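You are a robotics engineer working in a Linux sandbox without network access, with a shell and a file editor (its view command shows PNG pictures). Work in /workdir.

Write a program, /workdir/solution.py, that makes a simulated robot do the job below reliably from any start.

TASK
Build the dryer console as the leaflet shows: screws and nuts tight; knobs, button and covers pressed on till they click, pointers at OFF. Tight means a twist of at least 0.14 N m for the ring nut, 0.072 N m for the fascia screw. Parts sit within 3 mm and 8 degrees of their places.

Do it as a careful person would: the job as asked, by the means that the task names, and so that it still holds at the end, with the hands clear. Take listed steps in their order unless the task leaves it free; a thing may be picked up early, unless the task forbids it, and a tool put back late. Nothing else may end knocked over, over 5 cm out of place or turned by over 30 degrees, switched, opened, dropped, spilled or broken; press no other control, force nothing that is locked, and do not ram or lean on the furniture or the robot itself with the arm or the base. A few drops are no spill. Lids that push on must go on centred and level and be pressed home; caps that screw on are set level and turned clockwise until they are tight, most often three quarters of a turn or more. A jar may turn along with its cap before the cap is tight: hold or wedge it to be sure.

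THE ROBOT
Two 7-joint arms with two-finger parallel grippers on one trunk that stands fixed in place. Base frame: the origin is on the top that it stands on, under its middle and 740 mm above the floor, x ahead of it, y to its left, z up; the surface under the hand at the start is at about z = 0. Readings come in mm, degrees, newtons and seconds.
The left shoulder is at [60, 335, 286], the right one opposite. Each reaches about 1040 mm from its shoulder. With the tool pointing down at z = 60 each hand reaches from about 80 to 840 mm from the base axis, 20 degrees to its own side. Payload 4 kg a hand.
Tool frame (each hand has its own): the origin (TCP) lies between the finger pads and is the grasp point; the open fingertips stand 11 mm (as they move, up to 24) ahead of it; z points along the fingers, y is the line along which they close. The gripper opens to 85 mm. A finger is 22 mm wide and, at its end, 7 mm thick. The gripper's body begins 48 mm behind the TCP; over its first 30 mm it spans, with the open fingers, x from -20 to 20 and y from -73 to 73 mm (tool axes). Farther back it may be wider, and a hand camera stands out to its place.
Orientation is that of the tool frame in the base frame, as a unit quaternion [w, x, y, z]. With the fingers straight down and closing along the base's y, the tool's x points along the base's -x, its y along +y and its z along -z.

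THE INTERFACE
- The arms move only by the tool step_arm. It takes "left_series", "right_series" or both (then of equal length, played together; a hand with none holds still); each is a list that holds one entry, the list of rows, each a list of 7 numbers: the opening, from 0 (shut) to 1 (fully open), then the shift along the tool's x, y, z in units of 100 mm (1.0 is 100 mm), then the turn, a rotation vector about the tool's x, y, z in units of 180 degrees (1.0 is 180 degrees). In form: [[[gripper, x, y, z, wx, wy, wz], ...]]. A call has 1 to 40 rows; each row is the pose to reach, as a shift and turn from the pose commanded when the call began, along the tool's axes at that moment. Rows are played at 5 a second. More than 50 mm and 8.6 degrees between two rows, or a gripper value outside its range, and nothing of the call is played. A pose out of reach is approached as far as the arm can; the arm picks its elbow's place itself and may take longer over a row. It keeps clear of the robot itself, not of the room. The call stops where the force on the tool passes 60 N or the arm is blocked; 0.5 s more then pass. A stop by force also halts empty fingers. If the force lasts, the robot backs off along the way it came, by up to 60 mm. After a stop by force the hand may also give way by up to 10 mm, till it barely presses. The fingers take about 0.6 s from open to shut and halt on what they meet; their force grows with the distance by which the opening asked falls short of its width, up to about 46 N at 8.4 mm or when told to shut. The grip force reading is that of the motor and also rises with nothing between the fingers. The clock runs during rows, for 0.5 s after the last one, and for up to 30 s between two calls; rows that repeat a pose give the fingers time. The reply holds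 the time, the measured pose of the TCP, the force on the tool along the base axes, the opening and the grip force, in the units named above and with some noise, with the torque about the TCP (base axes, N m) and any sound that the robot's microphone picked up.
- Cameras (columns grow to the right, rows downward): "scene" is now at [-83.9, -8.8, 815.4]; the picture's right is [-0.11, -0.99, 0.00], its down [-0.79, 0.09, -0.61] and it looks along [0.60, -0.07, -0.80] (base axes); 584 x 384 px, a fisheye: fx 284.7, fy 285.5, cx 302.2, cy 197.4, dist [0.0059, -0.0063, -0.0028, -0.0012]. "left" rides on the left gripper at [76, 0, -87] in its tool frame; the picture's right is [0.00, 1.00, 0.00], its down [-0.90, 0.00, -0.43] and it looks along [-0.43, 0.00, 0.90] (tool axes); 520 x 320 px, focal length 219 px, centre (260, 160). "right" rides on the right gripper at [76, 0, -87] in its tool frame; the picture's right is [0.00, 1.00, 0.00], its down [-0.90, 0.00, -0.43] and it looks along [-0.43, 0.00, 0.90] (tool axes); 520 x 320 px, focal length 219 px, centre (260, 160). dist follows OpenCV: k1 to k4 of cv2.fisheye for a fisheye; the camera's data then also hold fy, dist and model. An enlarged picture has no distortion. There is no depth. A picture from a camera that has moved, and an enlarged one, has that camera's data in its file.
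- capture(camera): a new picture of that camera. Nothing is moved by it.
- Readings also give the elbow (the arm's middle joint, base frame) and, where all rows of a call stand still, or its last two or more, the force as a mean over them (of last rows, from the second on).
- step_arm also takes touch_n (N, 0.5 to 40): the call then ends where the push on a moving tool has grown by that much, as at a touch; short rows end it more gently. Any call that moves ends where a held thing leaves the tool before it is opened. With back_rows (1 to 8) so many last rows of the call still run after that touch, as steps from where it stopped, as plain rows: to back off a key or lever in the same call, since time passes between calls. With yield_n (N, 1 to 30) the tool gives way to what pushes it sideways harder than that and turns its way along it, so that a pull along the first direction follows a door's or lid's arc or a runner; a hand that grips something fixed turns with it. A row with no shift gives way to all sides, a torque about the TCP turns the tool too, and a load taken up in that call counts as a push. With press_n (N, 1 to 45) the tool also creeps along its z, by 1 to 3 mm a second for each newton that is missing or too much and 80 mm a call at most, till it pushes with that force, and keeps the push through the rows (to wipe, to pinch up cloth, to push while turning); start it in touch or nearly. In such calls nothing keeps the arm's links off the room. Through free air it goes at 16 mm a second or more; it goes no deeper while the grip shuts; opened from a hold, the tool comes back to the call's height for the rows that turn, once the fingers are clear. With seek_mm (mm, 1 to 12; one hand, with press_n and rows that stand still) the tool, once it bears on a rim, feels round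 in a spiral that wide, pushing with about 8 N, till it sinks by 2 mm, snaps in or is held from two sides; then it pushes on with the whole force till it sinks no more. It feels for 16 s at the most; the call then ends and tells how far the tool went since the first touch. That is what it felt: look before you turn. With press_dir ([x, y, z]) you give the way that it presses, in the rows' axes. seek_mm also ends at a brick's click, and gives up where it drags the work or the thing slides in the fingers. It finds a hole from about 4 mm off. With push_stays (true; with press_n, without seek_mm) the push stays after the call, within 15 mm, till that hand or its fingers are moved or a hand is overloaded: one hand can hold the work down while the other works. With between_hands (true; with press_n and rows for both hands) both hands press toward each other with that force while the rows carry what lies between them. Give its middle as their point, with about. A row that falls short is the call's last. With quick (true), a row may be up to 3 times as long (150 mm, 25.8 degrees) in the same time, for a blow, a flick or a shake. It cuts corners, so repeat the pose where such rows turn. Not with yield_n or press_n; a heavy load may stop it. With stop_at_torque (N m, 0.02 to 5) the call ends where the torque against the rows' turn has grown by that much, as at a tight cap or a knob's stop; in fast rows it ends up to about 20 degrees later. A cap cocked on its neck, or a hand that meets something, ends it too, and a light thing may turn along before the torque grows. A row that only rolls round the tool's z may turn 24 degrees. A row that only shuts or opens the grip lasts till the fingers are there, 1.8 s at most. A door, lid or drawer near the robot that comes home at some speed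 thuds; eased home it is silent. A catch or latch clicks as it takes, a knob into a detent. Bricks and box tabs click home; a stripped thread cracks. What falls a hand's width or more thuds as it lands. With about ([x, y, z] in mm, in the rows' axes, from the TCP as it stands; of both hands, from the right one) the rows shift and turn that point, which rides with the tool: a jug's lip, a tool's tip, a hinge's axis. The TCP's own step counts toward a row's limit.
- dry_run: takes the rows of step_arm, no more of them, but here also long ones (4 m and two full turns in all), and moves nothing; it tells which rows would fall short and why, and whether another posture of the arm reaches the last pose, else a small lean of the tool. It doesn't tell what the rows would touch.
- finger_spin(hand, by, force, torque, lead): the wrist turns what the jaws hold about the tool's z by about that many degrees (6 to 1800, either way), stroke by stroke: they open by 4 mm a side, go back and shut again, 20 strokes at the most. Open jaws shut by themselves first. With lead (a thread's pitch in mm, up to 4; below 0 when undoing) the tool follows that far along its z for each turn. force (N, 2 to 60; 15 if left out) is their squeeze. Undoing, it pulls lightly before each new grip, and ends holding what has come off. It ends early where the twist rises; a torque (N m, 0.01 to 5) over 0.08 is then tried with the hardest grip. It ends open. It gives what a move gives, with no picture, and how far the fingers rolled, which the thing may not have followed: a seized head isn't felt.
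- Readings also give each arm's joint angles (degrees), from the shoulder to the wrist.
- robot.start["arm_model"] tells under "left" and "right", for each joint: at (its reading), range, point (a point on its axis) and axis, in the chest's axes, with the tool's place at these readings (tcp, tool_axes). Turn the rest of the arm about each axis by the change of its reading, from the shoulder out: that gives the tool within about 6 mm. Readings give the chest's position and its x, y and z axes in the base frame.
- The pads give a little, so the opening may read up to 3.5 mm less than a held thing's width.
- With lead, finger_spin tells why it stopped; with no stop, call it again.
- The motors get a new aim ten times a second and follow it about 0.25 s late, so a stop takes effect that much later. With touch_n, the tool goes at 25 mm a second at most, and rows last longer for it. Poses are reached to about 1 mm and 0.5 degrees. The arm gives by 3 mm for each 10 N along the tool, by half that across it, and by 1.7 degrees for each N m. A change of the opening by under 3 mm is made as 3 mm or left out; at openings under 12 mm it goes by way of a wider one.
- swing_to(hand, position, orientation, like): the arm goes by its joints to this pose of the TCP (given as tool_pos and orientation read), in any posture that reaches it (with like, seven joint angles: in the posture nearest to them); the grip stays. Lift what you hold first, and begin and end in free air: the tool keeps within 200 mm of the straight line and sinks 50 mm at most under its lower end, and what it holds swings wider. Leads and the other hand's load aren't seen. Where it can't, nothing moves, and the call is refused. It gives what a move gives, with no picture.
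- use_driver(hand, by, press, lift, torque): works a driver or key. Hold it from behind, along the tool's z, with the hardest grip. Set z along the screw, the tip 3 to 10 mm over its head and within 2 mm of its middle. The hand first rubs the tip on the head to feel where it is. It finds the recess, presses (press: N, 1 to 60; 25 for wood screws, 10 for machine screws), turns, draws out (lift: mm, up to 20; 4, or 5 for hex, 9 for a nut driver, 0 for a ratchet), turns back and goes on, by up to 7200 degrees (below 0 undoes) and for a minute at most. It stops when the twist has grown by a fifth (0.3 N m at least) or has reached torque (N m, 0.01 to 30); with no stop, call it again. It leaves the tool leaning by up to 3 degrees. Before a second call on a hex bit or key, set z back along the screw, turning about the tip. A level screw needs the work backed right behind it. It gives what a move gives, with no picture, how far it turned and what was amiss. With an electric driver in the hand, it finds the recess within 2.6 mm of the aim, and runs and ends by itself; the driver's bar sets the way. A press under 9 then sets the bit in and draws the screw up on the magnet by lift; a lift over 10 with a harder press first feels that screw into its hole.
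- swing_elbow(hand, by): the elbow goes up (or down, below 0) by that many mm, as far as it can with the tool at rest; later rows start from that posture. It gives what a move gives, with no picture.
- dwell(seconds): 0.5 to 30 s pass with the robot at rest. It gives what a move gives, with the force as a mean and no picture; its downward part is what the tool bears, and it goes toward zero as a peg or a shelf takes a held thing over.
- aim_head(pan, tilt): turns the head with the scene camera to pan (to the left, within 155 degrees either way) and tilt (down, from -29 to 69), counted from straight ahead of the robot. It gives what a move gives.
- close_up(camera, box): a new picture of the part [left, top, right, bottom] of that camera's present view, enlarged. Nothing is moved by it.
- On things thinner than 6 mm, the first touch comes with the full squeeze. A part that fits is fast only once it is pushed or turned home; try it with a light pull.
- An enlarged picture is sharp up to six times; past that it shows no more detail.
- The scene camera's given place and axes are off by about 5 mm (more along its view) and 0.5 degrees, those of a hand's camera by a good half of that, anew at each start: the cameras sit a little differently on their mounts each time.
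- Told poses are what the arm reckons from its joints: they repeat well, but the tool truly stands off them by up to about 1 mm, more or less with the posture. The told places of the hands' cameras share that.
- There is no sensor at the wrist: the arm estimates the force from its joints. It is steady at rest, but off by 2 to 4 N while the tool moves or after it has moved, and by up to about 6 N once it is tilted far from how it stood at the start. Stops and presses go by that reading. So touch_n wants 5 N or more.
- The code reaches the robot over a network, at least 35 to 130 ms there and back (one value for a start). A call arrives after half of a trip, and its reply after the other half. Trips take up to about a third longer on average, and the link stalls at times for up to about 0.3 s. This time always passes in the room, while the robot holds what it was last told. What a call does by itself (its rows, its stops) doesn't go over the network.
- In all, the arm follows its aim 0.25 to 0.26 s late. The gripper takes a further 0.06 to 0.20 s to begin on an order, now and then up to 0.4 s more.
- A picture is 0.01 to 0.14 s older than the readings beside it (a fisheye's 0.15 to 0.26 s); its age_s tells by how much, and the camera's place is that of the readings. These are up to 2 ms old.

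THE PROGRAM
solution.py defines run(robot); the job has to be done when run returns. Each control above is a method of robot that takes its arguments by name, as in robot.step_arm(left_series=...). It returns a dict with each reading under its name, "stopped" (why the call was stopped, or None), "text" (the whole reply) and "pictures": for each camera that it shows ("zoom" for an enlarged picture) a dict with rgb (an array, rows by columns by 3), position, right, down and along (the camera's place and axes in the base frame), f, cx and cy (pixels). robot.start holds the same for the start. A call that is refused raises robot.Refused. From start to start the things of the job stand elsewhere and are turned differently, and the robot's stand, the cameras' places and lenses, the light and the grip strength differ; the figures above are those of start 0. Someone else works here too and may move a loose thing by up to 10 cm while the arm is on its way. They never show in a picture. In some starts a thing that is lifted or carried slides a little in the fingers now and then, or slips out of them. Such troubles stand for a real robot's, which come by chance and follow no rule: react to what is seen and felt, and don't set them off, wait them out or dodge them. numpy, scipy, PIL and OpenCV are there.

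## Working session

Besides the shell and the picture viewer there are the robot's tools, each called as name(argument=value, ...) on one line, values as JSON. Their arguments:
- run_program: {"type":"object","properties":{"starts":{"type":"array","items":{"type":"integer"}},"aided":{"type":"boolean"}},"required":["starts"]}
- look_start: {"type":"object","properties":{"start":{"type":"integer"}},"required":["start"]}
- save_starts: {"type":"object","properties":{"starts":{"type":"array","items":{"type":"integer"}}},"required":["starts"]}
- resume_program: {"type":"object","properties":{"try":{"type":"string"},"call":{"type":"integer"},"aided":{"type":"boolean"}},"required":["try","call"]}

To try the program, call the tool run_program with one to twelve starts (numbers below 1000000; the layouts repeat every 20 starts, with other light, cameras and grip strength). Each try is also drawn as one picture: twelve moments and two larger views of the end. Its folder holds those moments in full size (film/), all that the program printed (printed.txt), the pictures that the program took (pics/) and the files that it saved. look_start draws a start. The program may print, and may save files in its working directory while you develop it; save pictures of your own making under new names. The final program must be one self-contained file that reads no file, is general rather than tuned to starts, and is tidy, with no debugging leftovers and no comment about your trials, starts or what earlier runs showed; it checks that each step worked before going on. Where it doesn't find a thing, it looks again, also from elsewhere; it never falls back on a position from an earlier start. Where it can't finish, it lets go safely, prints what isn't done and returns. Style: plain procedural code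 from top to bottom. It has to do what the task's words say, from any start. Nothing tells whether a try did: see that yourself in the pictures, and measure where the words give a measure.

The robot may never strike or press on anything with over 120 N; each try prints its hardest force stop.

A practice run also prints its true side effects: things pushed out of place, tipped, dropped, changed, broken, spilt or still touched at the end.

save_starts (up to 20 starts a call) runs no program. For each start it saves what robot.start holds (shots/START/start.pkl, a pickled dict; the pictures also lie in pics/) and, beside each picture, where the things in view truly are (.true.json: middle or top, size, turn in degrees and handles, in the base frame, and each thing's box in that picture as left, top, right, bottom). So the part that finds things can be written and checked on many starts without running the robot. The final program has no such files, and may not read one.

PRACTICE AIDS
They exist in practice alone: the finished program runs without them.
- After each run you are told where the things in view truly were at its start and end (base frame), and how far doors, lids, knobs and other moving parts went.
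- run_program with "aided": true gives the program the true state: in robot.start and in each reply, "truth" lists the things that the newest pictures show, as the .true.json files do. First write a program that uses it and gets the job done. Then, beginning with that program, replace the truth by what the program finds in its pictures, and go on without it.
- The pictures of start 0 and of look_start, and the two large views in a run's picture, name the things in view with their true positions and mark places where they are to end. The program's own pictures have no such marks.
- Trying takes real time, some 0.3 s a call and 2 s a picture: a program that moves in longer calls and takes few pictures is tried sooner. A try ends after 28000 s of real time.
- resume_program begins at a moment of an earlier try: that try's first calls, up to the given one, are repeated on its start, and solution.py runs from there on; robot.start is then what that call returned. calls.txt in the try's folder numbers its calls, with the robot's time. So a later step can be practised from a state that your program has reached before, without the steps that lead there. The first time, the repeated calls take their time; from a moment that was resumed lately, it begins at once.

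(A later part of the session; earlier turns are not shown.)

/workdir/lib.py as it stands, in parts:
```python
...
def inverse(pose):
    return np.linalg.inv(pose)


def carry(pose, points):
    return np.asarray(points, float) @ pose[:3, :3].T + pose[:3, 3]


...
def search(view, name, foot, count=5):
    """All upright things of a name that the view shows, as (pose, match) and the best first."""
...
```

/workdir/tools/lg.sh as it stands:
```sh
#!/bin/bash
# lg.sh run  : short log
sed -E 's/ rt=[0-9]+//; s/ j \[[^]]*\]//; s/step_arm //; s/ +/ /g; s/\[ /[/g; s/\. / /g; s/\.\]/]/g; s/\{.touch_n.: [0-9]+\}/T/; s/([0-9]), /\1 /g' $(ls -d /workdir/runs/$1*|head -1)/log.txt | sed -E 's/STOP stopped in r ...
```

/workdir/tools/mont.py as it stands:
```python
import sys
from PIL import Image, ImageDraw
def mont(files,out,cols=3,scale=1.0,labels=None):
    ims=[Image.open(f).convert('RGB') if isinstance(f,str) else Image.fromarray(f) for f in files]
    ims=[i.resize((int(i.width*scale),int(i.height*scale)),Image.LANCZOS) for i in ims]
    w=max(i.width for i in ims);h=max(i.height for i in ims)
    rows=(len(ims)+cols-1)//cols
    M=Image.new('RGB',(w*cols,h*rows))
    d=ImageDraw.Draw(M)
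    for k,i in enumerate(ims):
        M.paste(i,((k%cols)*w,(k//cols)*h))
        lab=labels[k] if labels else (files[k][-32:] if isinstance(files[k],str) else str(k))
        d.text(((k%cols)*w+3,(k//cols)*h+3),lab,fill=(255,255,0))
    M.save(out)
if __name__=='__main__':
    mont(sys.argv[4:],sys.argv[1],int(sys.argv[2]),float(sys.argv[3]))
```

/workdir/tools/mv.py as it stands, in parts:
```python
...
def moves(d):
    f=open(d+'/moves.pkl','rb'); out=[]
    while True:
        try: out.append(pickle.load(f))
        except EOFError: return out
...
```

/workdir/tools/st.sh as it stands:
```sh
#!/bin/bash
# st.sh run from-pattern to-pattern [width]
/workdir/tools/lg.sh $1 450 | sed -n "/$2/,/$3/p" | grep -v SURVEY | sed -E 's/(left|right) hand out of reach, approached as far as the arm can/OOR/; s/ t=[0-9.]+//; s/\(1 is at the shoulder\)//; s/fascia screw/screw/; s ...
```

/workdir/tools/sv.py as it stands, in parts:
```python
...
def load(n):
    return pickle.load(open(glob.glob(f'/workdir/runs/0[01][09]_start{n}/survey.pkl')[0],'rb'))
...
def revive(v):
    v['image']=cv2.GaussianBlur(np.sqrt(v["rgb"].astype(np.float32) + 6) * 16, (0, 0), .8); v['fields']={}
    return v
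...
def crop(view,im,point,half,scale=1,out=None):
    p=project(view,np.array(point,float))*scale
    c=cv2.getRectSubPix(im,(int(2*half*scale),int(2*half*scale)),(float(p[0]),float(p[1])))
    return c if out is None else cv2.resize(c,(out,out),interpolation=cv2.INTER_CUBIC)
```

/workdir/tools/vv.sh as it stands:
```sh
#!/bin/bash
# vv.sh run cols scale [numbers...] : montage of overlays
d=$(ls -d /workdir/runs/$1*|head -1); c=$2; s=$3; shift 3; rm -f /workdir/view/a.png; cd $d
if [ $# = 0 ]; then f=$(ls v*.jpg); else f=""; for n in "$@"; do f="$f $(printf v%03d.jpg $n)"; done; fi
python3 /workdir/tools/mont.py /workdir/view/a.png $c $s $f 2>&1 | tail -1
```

```bash
cd /workdir && tools/vv.sh 027_start15 3 1.2 50 51 52 53 67 68; cp view/a.png view/b.png; tools/vv.sh 027_start10 3 1.2 50 51 52; python3 -c "
import cv2,numpy as np
a=cv2.imread('view/a.png');b=cv2.imread('view/b.png');cv2.imwrite('view/a.png',np.vstack([b,a]))"; python3 - <<'EOF'
import sys; sys.path.insert(0,'/workdir/tools')
from mv import *
for n,name,h,k,r in moves('/workdir/runs/027_start10'):
    if n in (239,): print(r['text'])
EOF
```

```text
time: 437.4
left_tool_pos: [439.3, 116.5, 70.7]
left_orientation: [0.457, 0.525, 0.592, -0.406]
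left_force: [1.6, -1.1, 0.4]
left_wrist_torque: [0.12, -0.05, -0.31]
left_grip_width: 8.7
left_finger_force: 50.8
left_joint angles: [-13.9, 65.3, 0.0, 120.0, -84.4, 74.9, 5.4]
left_elbow: [430.0, 427.1, 462.2]
right_tool_pos: [494.4, -323.6, 97.7]
right_orientation: [0.0, 1.0, 0.013, 0.001]
right_force: [-0.7, 0.1, 1.0]
right_wrist_torque: [0.03, 0.16, 0.22]
right_grip_width: 18.3
right_finger_force: 0.0
right_joint angles: [-9.2, 33.4, -14.4, 105.5, 11.7, 42.4, -10.0]
right_elbow: [285.9, -372.1, 637.9]
left joints allow a turn about the tool's z of: [170.0, -180.0]
chest position: [-0.1, -0.1, 285.8]
chest axes: [[1.0, 0.0, 0.0], [0.0, 1.0, 0.0], [0.0, 0.0, 1.0]]
head pan, tilt: [12.6, 36.8]
stopped in row 1 (left hand): the force on the tool changed by as much as was asked; the commanded pose now lies on the row's line, as far along as the tool got
```

View /workdir/view/a.png

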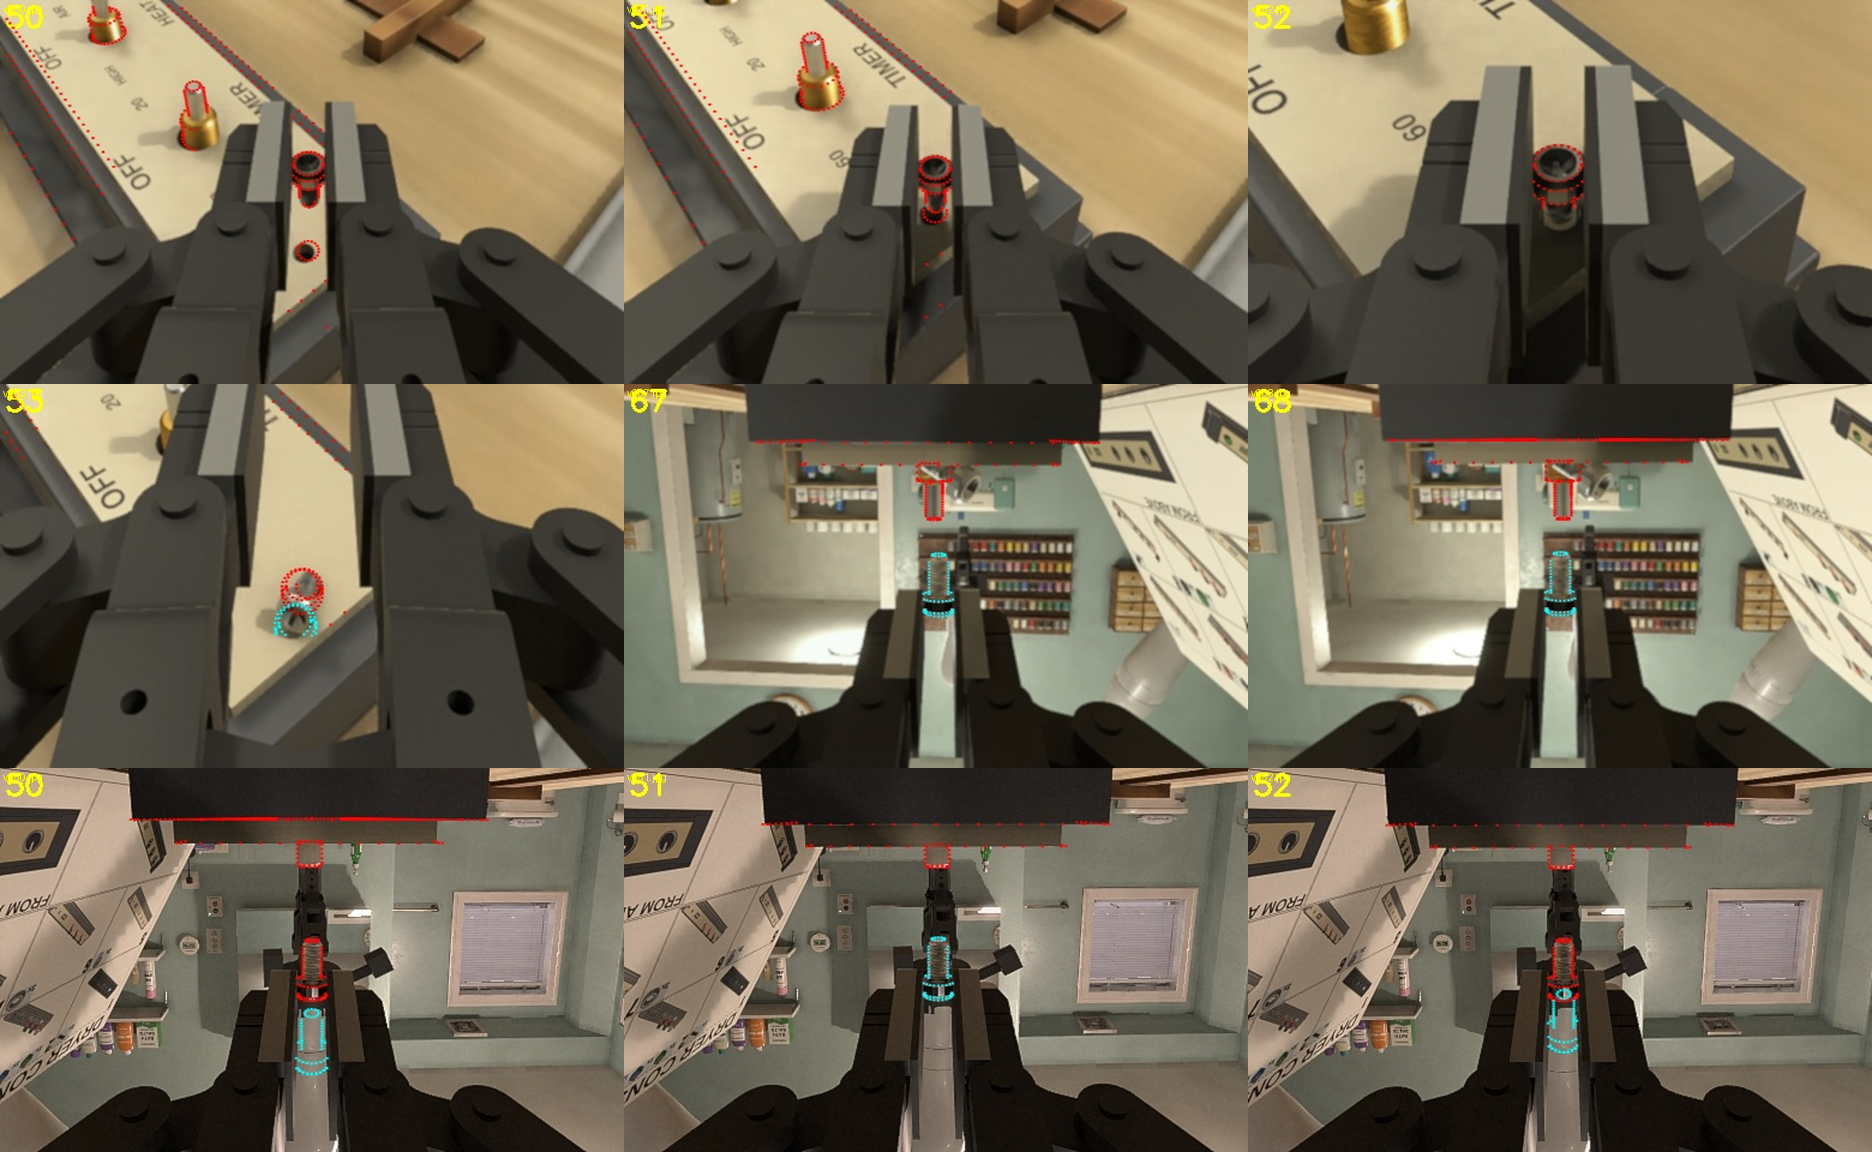

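```bash
cd /workdir && cat > /tmp/d3.py <<'EOF'
import sys,re; sys.path.insert(0,'/workdir/tools')
from sv import *
np.set_printoptions(precision=1,suppress=True,linewidth=170)
ims=[]
for d in sorted(glob.glob('/workdir/runs/027_*')):
    L=open(d+'/log.txt').read().split('\n')
    for i,l in enumerate(L):
        if 'feel_down<lower' in l and 'fit v' in L[i+1] and 'screw' in L[i+1]:
            tag=L[i+1].split()[1]; v=revive(pickle.load(open(f'{d}/{tag}.pkl','rb')))
            name,prior,sigma,axes,pose,q,cov,_=v['fits'][0]
            H=cov[-1][0]
            nxt=[x for x in L[i+2:i+9] if 'screw q' in x]
            print(d[-7:],tag,'prior',(inverse(H)@prior)[:3,3],'seen',(inverse(H)@pose)[:3,3],round(q,2),'Hz',carry(H,[(inverse(H)@prior)[0,3],0,0])[2].round(1),'F',re.search(r'F (\[.*?\])',l).group(1),'T' if 'STOP' in l else ' ',[x.split()[4] for x in nxt], 'rel' if 'release' in L[i+2] else '')
            c=crop(v,v['rgb'],carry(pose,[0,0,8]),50,1,300); cv2.putText(c,d[-2:]+tag,(2,15),0,.6,(255,255,0),1); ims.append(c)
while len(ims)%7: ims.append(ims[0]*0)
cv2.imwrite('/workdir/view/a.png',np.vstack([np.hstack(ims[i:i+7]) for i in range(0,len(ims),7)])[...,::-1])
EOF
python3 /tmp/d3.py
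```

```text
_start0 v047 prior [-211.8    0.2   31.4] seen [-211.9    0.2   31.6] 0.81 Hz 0.7 F [-2.0, -1.5, 5.9]   ['q=0.83'] rel
_start0 v054 prior [213.    1.5  32.5] seen [213.    1.5  33. ] 0.72 Hz 0.3 F [-0.1, 2.0, 1.8] T ['q=0.73'] rel
start10 v045 prior [-212.5   -1.4   35. ] seen [-212.6   -1.4   34.5] 0.76 Hz 0.5 F [-0.4, 1.0, -2.3] T ['q=0.73'] rel
start11 v042 prior [-211.6    0.3   31.9] seen [-211.6    0.3   30.3] 0.79 Hz -0.1 F [0.8, 1.1, 1.8]   ['q=0.75'] rel
start11 v049 prior [212.1   0.2  32.8] seen [212.1   0.2  32.9] 0.74 Hz -1.0 F [-2.0, 3.2, 1.1] T ['q=0.68'] rel
start12 v057 prior [-212.2   -0.2   32.2] seen [-212.2   -0.2   32.3] 0.72 Hz -0.3 F [-4.8, -1.3, 5.3]   ['q=0.73'] rel
start14 v057 prior [-211.8   -1.1   32.1] seen [-211.8   -1.    31.7] 0.77 Hz -0.8 F [1.0, 2.5, 2.4] T ['q=0.73'] rel
start14 v064 prior [211.1   0.5  34.5] seen [211.1   0.5  34.5] 0.67 Hz -0.5 F [0.2, 2.5, -0.8] T ['q=0.69'] rel
start15 v052 prior [-211.2    0.5   34.1] seen [-211.1    0.6   34.4] 0.69 Hz -1.7 F [-0.3, -1.1, -0.9] T ['q=0.27', 'q=0.42'] rel
_start3 v042 prior [-211.5    0.5   29.9] seen [-211.5    0.4   29.9] 0.73 Hz 1.9 F [-0.5, 0.7, 4.5]   ['q=0.70'] rel
_start4 v037 prior [-212.1    0.2   33.6] seen [-212.1    0.2   33.7] 0.65 Hz 0.4 F [-0.6, 1.3, -1.2] T ['q=0.68'] rel
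_start4 v048 prior [211.2   0.4  30.5] seen [211.3   0.4  30.3] 0.69 Hz 0.7 F [-2.5, -2.0, 0.9]   ['q=0.65', 'q=0.65'] rel
_start6 v039 prior [-212.1   -1.3   35.2] seen [-212.    -1.2   35. ] 0.72 Hz 0.6 F [1.4, -0.1, 4.2] T ['q=0.76'] rel
_start8 v042 prior [-212.1    0.8   31.3] seen [-212.1    0.8   30.2] 0.7 Hz -0.3 F [0.0, -2.5, 7.0]   ['q=0.78'] rel
_start8 v060 prior [212.7  -1.2  32.5] seen [212.7  -1.2  32.7] 0.73 Hz -0.6 F [1.8, -1.2, 3.8] T ['q=0.66'] rel
_start9 v045 prior [212.2  -0.3  32. ] seen [212.3  -0.3  32.3] 0.7 Hz 0.2 F [0.9, -2.0, 4.7]   ['q=0.65'] rel
_start9 v050 prior [-212.     0.    32.4] seen [-212.     0.    33.1] 0.68 Hz -0.1 F [1.0, 0.4, 0.3] T ['q=0.61', 'q=0.61'] rel
_start9 v057 prior [211.6  -0.3  32. ] seen [211.6  -0.3  32. ] 0.71 Hz 0.3 F [-0.3, 0.6, 3.7]   ['q=0.70'] rel
```

View /workdir/view/a.png

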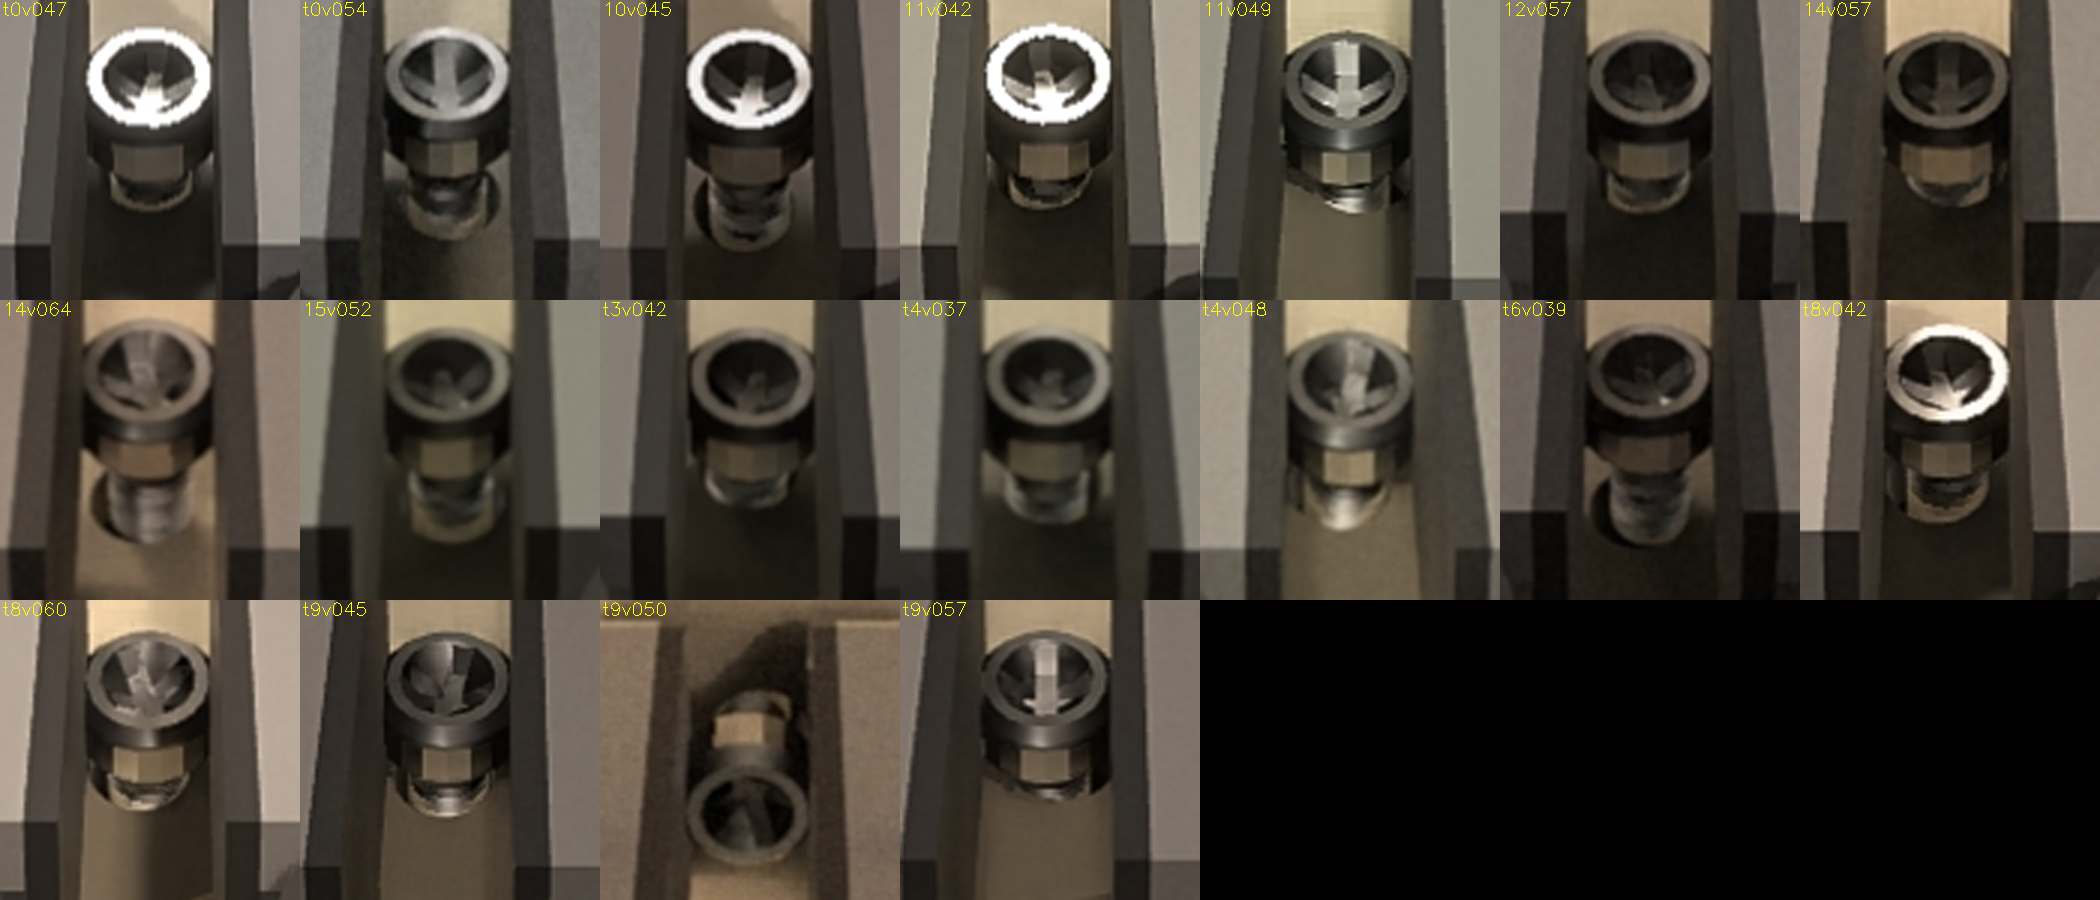

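```bash
cd /workdir && for p in "6 8" "8 8" "0 2" "13 4"; do set -- $p; echo "#### $1"; tools/st.sh 027_start$1 "== step $2" "doesn.t go" 130 > /tmp/x; n=$(grep -n "travel<line_up" /tmp/x | tail -1 | cut -d: -f1); tail -n +$n /tmp/x | grep -vE "^[0-9]+ lower" | head -17; done
```

```text
#### 6
220 travel<line_up l 2 [495.7 -25.1 86.9] F [-3.4 0.1 1.1] w 8.9 41.8 
 fit v048 screw q=0.51 [493.3 -42.3 62.1 0.2 -0.2 82.5] d [-0.2 -0 -0.1 -0 -0.5 -0.1] 
 fit v048 housing q=0.84 [503.3 -254.8 -1.3 -0 -0.1 92.6] d [-1.7 -0.1 -1 -0.1 -0.1 0.2] 
222 feel_down<line_up l 1 T [494.7 -26.3 65.2] F [-3.1 0.9 2.6] w 8.9 42.2 
 fit v049 screw q=0.51 [492.4 -43.2 41.1 0.6 -0.5 82.5] d [0.2 0 -0.2 -0 -0.4 -0 ] 
 fit v049 housing q=0.79 [503.3 -254.2 0 -0.1 -0.2 92.6] d [0.5 0 0.4 -0.2 -0.1 -0 ] 
225 feel_down<lower l 1 T [495.7 -26.0 61.2] F [-1.8 0.9 3.0] w 8.9 41.7 TOUCH 
228 feel_down<lower l 1 T [497.0 -26.1 61.4] F [-3.6 1.0 3.7] w 8.9 41.8 TOUCH 
231 feel_down<lower l 1 T [494.6 -26.5 60.8] F [-1.6 1.4 3.5] w 8.9 41.7 TOUCH 
234 feel_down<lower l 1 T [496.2 -25.1 61.6] F [-2.4 1.5 4.3] w 8.9 41.6 TOUCH 
237 feel_down<lower l 1 T [496.0 -26.5 61.8] F [-3.1 1.2 3.0] w 8.9 42.4 TOUCH 
240 feel_down<lower l 1 T [496.7 -25.2 62.4] F [-2.8 0.4 3.5] w 8.9 41.9 TOUCH 
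243 feel_down<lower l 1 T [494.7 -27.2 62.6] F [-3.1 0.6 1.1] w 8.9 41.7 TOUCH 
246 feel_down<lower l 1 T [495.2 -25.5 61.4] F [-2.4 1.3 3.4] w 8.9 42.1 TOUCH 
249 feel_down<lower l 1 T [496.0 -26.5 61.5] F [-1.6 1.0 1.6] w 8.9 42.4 TOUCH 
252 feel_down<lower l 1 T [497.7 -26.3 62.8] F [-2.0 1.3 1.6] w 8.9 41.3 TOUCH 
255 feel_down<lower l 1 T [493.6 -25.8 62.6] F [-2.4 0.2 3.1] w 8.9 41.8 TOUCH 
#### 8
214 travel<line_up l 3 [495.2 6.8 88.3] F [1.3 -1.0 0.2] w 8.8 49.5 
 fit v049 screw q=0.46 [494.7 18.1 66 59.6 -58.5 76.4] d [0.2 0.1 -0 -0 0.1 0.1] 
 fit v049 screw q=0.40 [494.4 14.1 77.8 66.3 -64.8 72.9] d [-4.2 -0.2 -10.1 0 8.8 -0.1] W
 fit v049 housing q=0.60 [496.9 -134.3 -0.5 -0.2 -0.1 90.9] d [-2.1 0.6 -0.6 -0.2 0 -0.2] 
216 feel_down<line_up l 1 T [494.1 3.5 67.7] F [2.3 -0.4 0.0] w 8.8 49.8 
 fit v050 screw q=0.49 [494.2 15.6 45.3 59 -58.4 76.1] d [0.3 0.1 -0.3 -0 -0.2 0.1] 
 fit v050 screw q=0.51 [494.2 17.2 47.7 59.4 -58.8 75.9] d [2 0.2 -2.6 -0 0.3 0.1] W
 fit v050 housing q=0.58 [496.8 -132 -0.9 0.1 0.1 91.1] d [2.3 0.3 -0.9 0.1 0 0.1] 
219 feel_down<lower l 1 T [494.3 3.2 62.5] F [1.9 0.2 -0.3] w 8.8 50.0 TOUCH 
222 feel_down<lower l 1 T [495.2 4.3 62.3] F [2.9 0.0 0.6] w 8.8 49.2 TOUCH 
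225 feel_down<lower l 1 T [493.7 3.9 62.4] F [0.5 1.2 2.3] w 8.8 49.6 TOUCH 
228 feel_down<lower l 1 T [494.5 4.8 62.4] F [2.0 -0.8 1.9] w 8.8 50.3 TOUCH 
231 feel_down<lower l 1 T [494.3 3.1 62.2] F [1.0 -0.2 1.8] w 8.8 49.7 TOUCH 
234 feel_down<lower l 1 T [495.1 4.2 62.2] F [2.5 -0.4 0.5] w 8.8 49.5 TOUCH 
237 feel_down<lower l 1 T [493.8 2.8 62.2] F [0.6 -1.2 2.1] w 8.8 50.3 TOUCH 
240 feel_down<lower l 1 T [493.5 5.0 62.5] F [1.9 -0.9 2.9] w 8.8 49.6 TOUCH 
243 feel_down<lower l 1 T [495.0 3.3 62.5] F [1.7 0.5 1.8] w 8.8 49.8 TOUCH 
#### 0
85 travel<line_up r 13 [507.8 -141.2 76.2] F [0.9 -1.1 -1.6] w 33.9 46.1 
 fit v017 signal switch q=0.51 [509.5 -140.8 35.1 0.7 0.6 99.2] d [1.9 0.1 2.3 0.1 -1.3 0 ] 
 fit v017 housing q=0.68 [507.5 -132.8 -0 -0.3 -0.3 99.1] d [-0.2 0.8 0 -0.4 0.1 0.1] 
87 feel_down<line_up r 1 T [506.9 -141.7 57.2] F [0.3 -0.5 1.5] w 33.9 46.2 
 fit v018 signal switch q=0.60 [509.1 -141.3 16.1 -0.5 -0.3 99.2] d [-0.3 0 0.4 -0 0.4 -0 ] 
 fit v018 housing q=0.72 [507.6 -132.2 0.4 -0.3 -0.4 99.1] d [0.6 -0 0.4 -0.5 -0 -0.1] 
90 feel_down<lower r 1 T [506.9 -141.7 50.1] F [-1.0 -0.8 0.8] w 33.9 45.7 TOUCH 
93 feel_down<lower r 1 T [507.2 -141.8 49.9] F [-0.2 -2.5 -0.6] w 33.9 45.4 TOUCH 
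96 feel_down<lower r 1 T [507.3 -141.5 50.8] F [-0.7 -5.5 -0.8] w 33.9 45.9 TOUCH 
99 feel_down<lower r 1 T [506.8 -141.1 49.9] F [1.2 -3.0 -2.5] w 33.9 46.0 TOUCH 
102 feel_down<lower r 1 T [507.0 -141.5 49.6] F [0.9 -0.5 -0.3] w 33.9 45.6 TOUCH 
105 feel_down<lower r 1 T [507.2 -141.4 49.7] F [1.3 -1.0 1.1] w 33.9 45.5 TOUCH 
108 feel_down<lower r 1 T [506.8 -141.8 49.7] F [3.7 -0.3 0.8] w 33.9 45.8 TOUCH 
111 feel_down<lower r 1 T [506.7 -141.0 49.7] F [4.1 -1.0 -1.4] w 33.9 45.2 TOUCH 
114 feel_down<lower r 1 T [506.9 -141.6 49.4] F [3.2 0.6 -0.2] w 33.9 45.5 TOUCH 
117 feel_down<lower r 1 T [507.5 -141.9 49.3] F [1.9 -1.7 -0.7] w 33.9 45.6 TOUCH 
120 feel_down<lower r 1 T [506.6 -140.9 53.0] F [2.2 0.4 -0.7] w 33.9 46.1 TOUCH 
#### 13
123 travel<line_up r 1 [533.4 -141.7 73.6] F [-0.3 1.3 -1.6] w 44.1 38.3 
 fit v029 time display q=0.60 [534.3 -141.8 35.9 -1.6 -1.4 88.1] d [0.2 -0 1.2 -0.1 1.7 0.2] 
 fit v029 housing q=0.66 [530.3 -249.4 -0.1 -0.3 -0.4 88.3] d [-0.3 0.2 0.1 -0.5 -0.1 0 ] 
125 feel_down<line_up r 1 T [534.2 -141.4 56.7] F [1.1 1.1 -0.3] w 44.1 38.8 
 fit v030 time display q=0.60 [534 -141.6 18.7 -0.6 -0.5 88 ] d [0.3 0 -0.4 -0 0 0.1] 
 fit v030 housing q=0.63 [530.2 -249.3 -0.2 -0.3 -0.4 88.3] d [0.1 0.3 -0.1 -0.4 -0.1 -0 ] 
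128 feel_down<lower r 1 T [533.9 -140.6 55.0] F [1.1 -0.4 0.5] w 44.1 38.9 TOUCH 
131 feel_down<lower r 1 T [534.9 -141.2 54.9] F [-0.8 1.2 -1.6] w 44.1 38.4 TOUCH 
134 feel_down<lower r 1 T [532.7 -141.3 54.9] F [-1.6 1.0 -1.9] w 44.1 38.6 TOUCH 
137 feel_down<lower r 1 T [533.8 -140.5 54.8] F [0.1 0.4 -1.6] w 44.1 38.3 TOUCH 
140 feel_down<lower r 1 T [534.9 -141.7 54.7] F [-0.7 1.3 -1.5] w 44.1 38.9 TOUCH 
143 feel_down<lower r 1 T [535.0 -140.2 55.5] F [1.1 -0.6 -0.3] w 44.1 38.6 TOUCH 
146 feel_down<lower r 1 T [532.8 -142.0 54.7] F [1.2 0.6 -0.8] w 44.1 38.5 TOUCH 
149 feel_down<lower r 1 T [533.1 -140.5 54.7] F [1.1 1.3 -1.0] w 44.1 38.5 TOUCH 
152 feel_down<lower r 1 T [534.8 -141.9 54.7] F [1.5 1.3 -0.8] w 44.1 38.8 TOUCH 
155 feel_down<lower r 1 T [536.5 -141.3 46.5] F [5.0 2.0 -0.9] w 44.1 39.0 TOUCH 
158 feel_down<lower r 1 T [532.4 -141.5 46.6] F [4.4 2.7 -1.7] w 44.1 38.6 TOUCH 
```

```bash
cd /workdir && python3 tools/mont.py view/a.png 3 1.25 runs/027_start6/v04{8,9}.jpg runs/027_start8/v050.jpg runs/027_start0/v01{6,7,8}.jpg runs/027_start13/v0{28,29,30}.jpg;  tools/st.sh 027_start13 "== step 4" "no time" 130 | grep -vE "^[0-9]+ lower|survey|travel<travel" | sed -n '1,14p;28,60p'
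```

```text
== step 4 time display call 102
 plan right w 55.9 hand [646 -566 41 182 0 0] target [108 0 5 0 0 0] 0.0s
103 travel<approach r 11 [647.0 -565.4 85.5] F [-0.5 -0.3 -1.4] w 56.4 0.0 
 fit v024 time display q=0.77 [646 -565.7 3.9 0.2 0.1 91.9] d [0.2 0.1 -0.1 0.2 -0 -0.1] 
 plan right w 55.9 hand [646 -566 41 182 0 0] target [108 0 5 0 0 0] 0.0s
105 take r 1 [646.3 -565.7 61.6] F [-0.5 0.9 -2.2] w 56.4 0.0 
106 feel_down<take r 1 T [645.3 -566.2 40.9] F [0.4 0.5 -1.1] w 56.4 0.1 
107 take r 1 [645.6 -565.9 41.1] F [0.3 0.5 -1.3] w 44.1 38.8 
109 travel<line_up r 13 [533.7 -140.5 75.1] F [0.0 1.7 -1.6] w 44.1 38.7 
 fit v025 time display q=0.70 [534.7 -140.9 35.8 0.9 0.9 88.3] d [0.8 0 2.2 0.1 -1.4 -0.1] 
 fit v025 housing q=0.65 [530.2 -249.2 -0.3 -0.4 -0.5 88.3] d [-0.4 -0 -0.2 -0.5 -0.1 0.1] 
111 feel_down<line_up r 1 T [531.3 -141.2 56.0] F [0.7 -0.2 -1.6] w 44.1 38.9 
 fit v026 time display q=0.74 [532.3 -141.4 16.6 -0.2 -0.2 88.3] d [-0.3 -0.1 0.5 0.1 0 -0.1] 
 fit v026 housing q=0.66 [530.1 -248.9 -0.5 -0.2 -0.4 88.3] d [0.3 0.3 -0.2 -0.4 -0.1 -0 ] 
122 take r 1 [535.9 -141.8 46.6] F [0.6 0.9 -2.8] w 44.1 38.6 
123 travel<line_up r 1 [533.4 -141.7 73.6] F [-0.3 1.3 -1.6] w 44.1 38.3 
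 fit v029 time display q=0.60 [534.3 -141.8 35.9 -1.6 -1.4 88.1] d [0.2 -0 1.2 -0.1 1.7 0.2] 
 fit v029 housing q=0.66 [530.3 -249.4 -0.1 -0.3 -0.4 88.3] d [-0.3 0.2 0.1 -0.5 -0.1 0 ] 
125 feel_down<line_up r 1 T [534.2 -141.4 56.7] F [1.1 1.1 -0.3] w 44.1 38.8 
 fit v030 time display q=0.60 [534 -141.6 18.7 -0.6 -0.5 88 ] d [0.3 0 -0.4 -0 0 0.1] 
 fit v030 housing q=0.63 [530.2 -249.3 -0.2 -0.3 -0.4 88.3] d [0.1 0.3 -0.1 -0.4 -0.1 -0 ] 
128 feel_down<lower r 1 T [533.9 -140.6 55.0] F [1.1 -0.4 0.5] w 44.1 38.9 TOUCH 
131 feel_down<lower r 1 T [534.9 -141.2 54.9] F [-0.8 1.2 -1.6] w 44.1 38.4 TOUCH 
134 feel_down<lower r 1 T [532.7 -141.3 54.9] F [-1.6 1.0 -1.9] w 44.1 38.6 TOUCH 
137 feel_down<lower r 1 T [533.8 -140.5 54.8] F [0.1 0.4 -1.6] w 44.1 38.3 TOUCH 
140 feel_down<lower r 1 T [534.9 -141.7 54.7] F [-0.7 1.3 -1.5] w 44.1 38.9 TOUCH 
143 feel_down<lower r 1 T [535.0 -140.2 55.5] F [1.1 -0.6 -0.3] w 44.1 38.6 TOUCH 
146 feel_down<lower r 1 T [532.8 -142.0 54.7] F [1.2 0.6 -0.8] w 44.1 38.5 TOUCH 
149 feel_down<lower r 1 T [533.1 -140.5 54.7] F [1.1 1.3 -1.0] w 44.1 38.5 TOUCH 
152 feel_down<lower r 1 T [534.8 -141.9 54.7] F [1.5 1.3 -0.8] w 44.1 38.8 TOUCH 
155 feel_down<lower r 1 T [536.5 -141.3 46.5] F [5.0 2.0 -0.9] w 44.1 39.0 TOUCH 
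158 feel_down<lower r 1 T [532.4 -141.5 46.6] F [4.4 2.7 -1.7] w 44.1 38.6 TOUCH 
161 feel_down<lower r 1 T [531.0 -140.8 49.2] F [2.9 1.7 -1.0] w 44.1 38.9 TOUCH 
164 feel_down<lower r 1 T [532.1 -142.0 52.1] F [-0.3 2.7 -0.4] w 44.1 39.3 TOUCH 
167 feel_down<lower r 1 T [535.1 -139.7 55.4] F [-0.1 1.1 -1.3] w 44.1 38.8 TOUCH 
170 feel_down<lower r 1 T [533.4 -142.9 46.2] F [2.9 0.7 -1.8] w 44.1 38.4 TOUCH 
173 feel_down<lower r 1 T [532.7 -142.2 46.2] F [2.2 0.2 -2.0] w 44.1 38.4 TOUCH 
176 feel_down<lower r 1 T [533.6 -142.8 47.4] F [-1.7 2.3 -3.6] w 44.1 38.9 TOUCH 
178 travel r 1 [537.5 -143.1 88.2] F [0.6 0.0 -1.9] w 44.1 38.5 
179 feel_down r 2 T [536.6 -141.5 55.1] F [1.3 0.2 0.9] w 44.1 38.5 TOUCH 
180 release r 2 [536.6 -141.6 55.0] F [1.5 0.1 -0.1] w 52.8 0.1 
181 release r 2 [536.1 -141.9 100.4] F [0.9 0.7 -2.0] w 52.8 0.0 
!! MISHAP it doesn't go into its place
182 back_off<back_off r 1 [535.9 -141.9 114.8] F [1.4 0.4 -2.2] w 52.8 0.0 
 plan right w 55.9 hand [469 -686 41 93 0 0] target [108 0 5 0 0 0] 0.0s
250 travel<approach r 15 [468.2 -687.2 87.0] F [-0.4 1.1 -2.4] w 56.4 0.0 
 fit v031 time display q=0.03 [471.7 -691.9 4.1 -0.1 0.3 -177.8] d [-2.8 5.7 0.1 -0.2 -0.1 -0.9] 
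```

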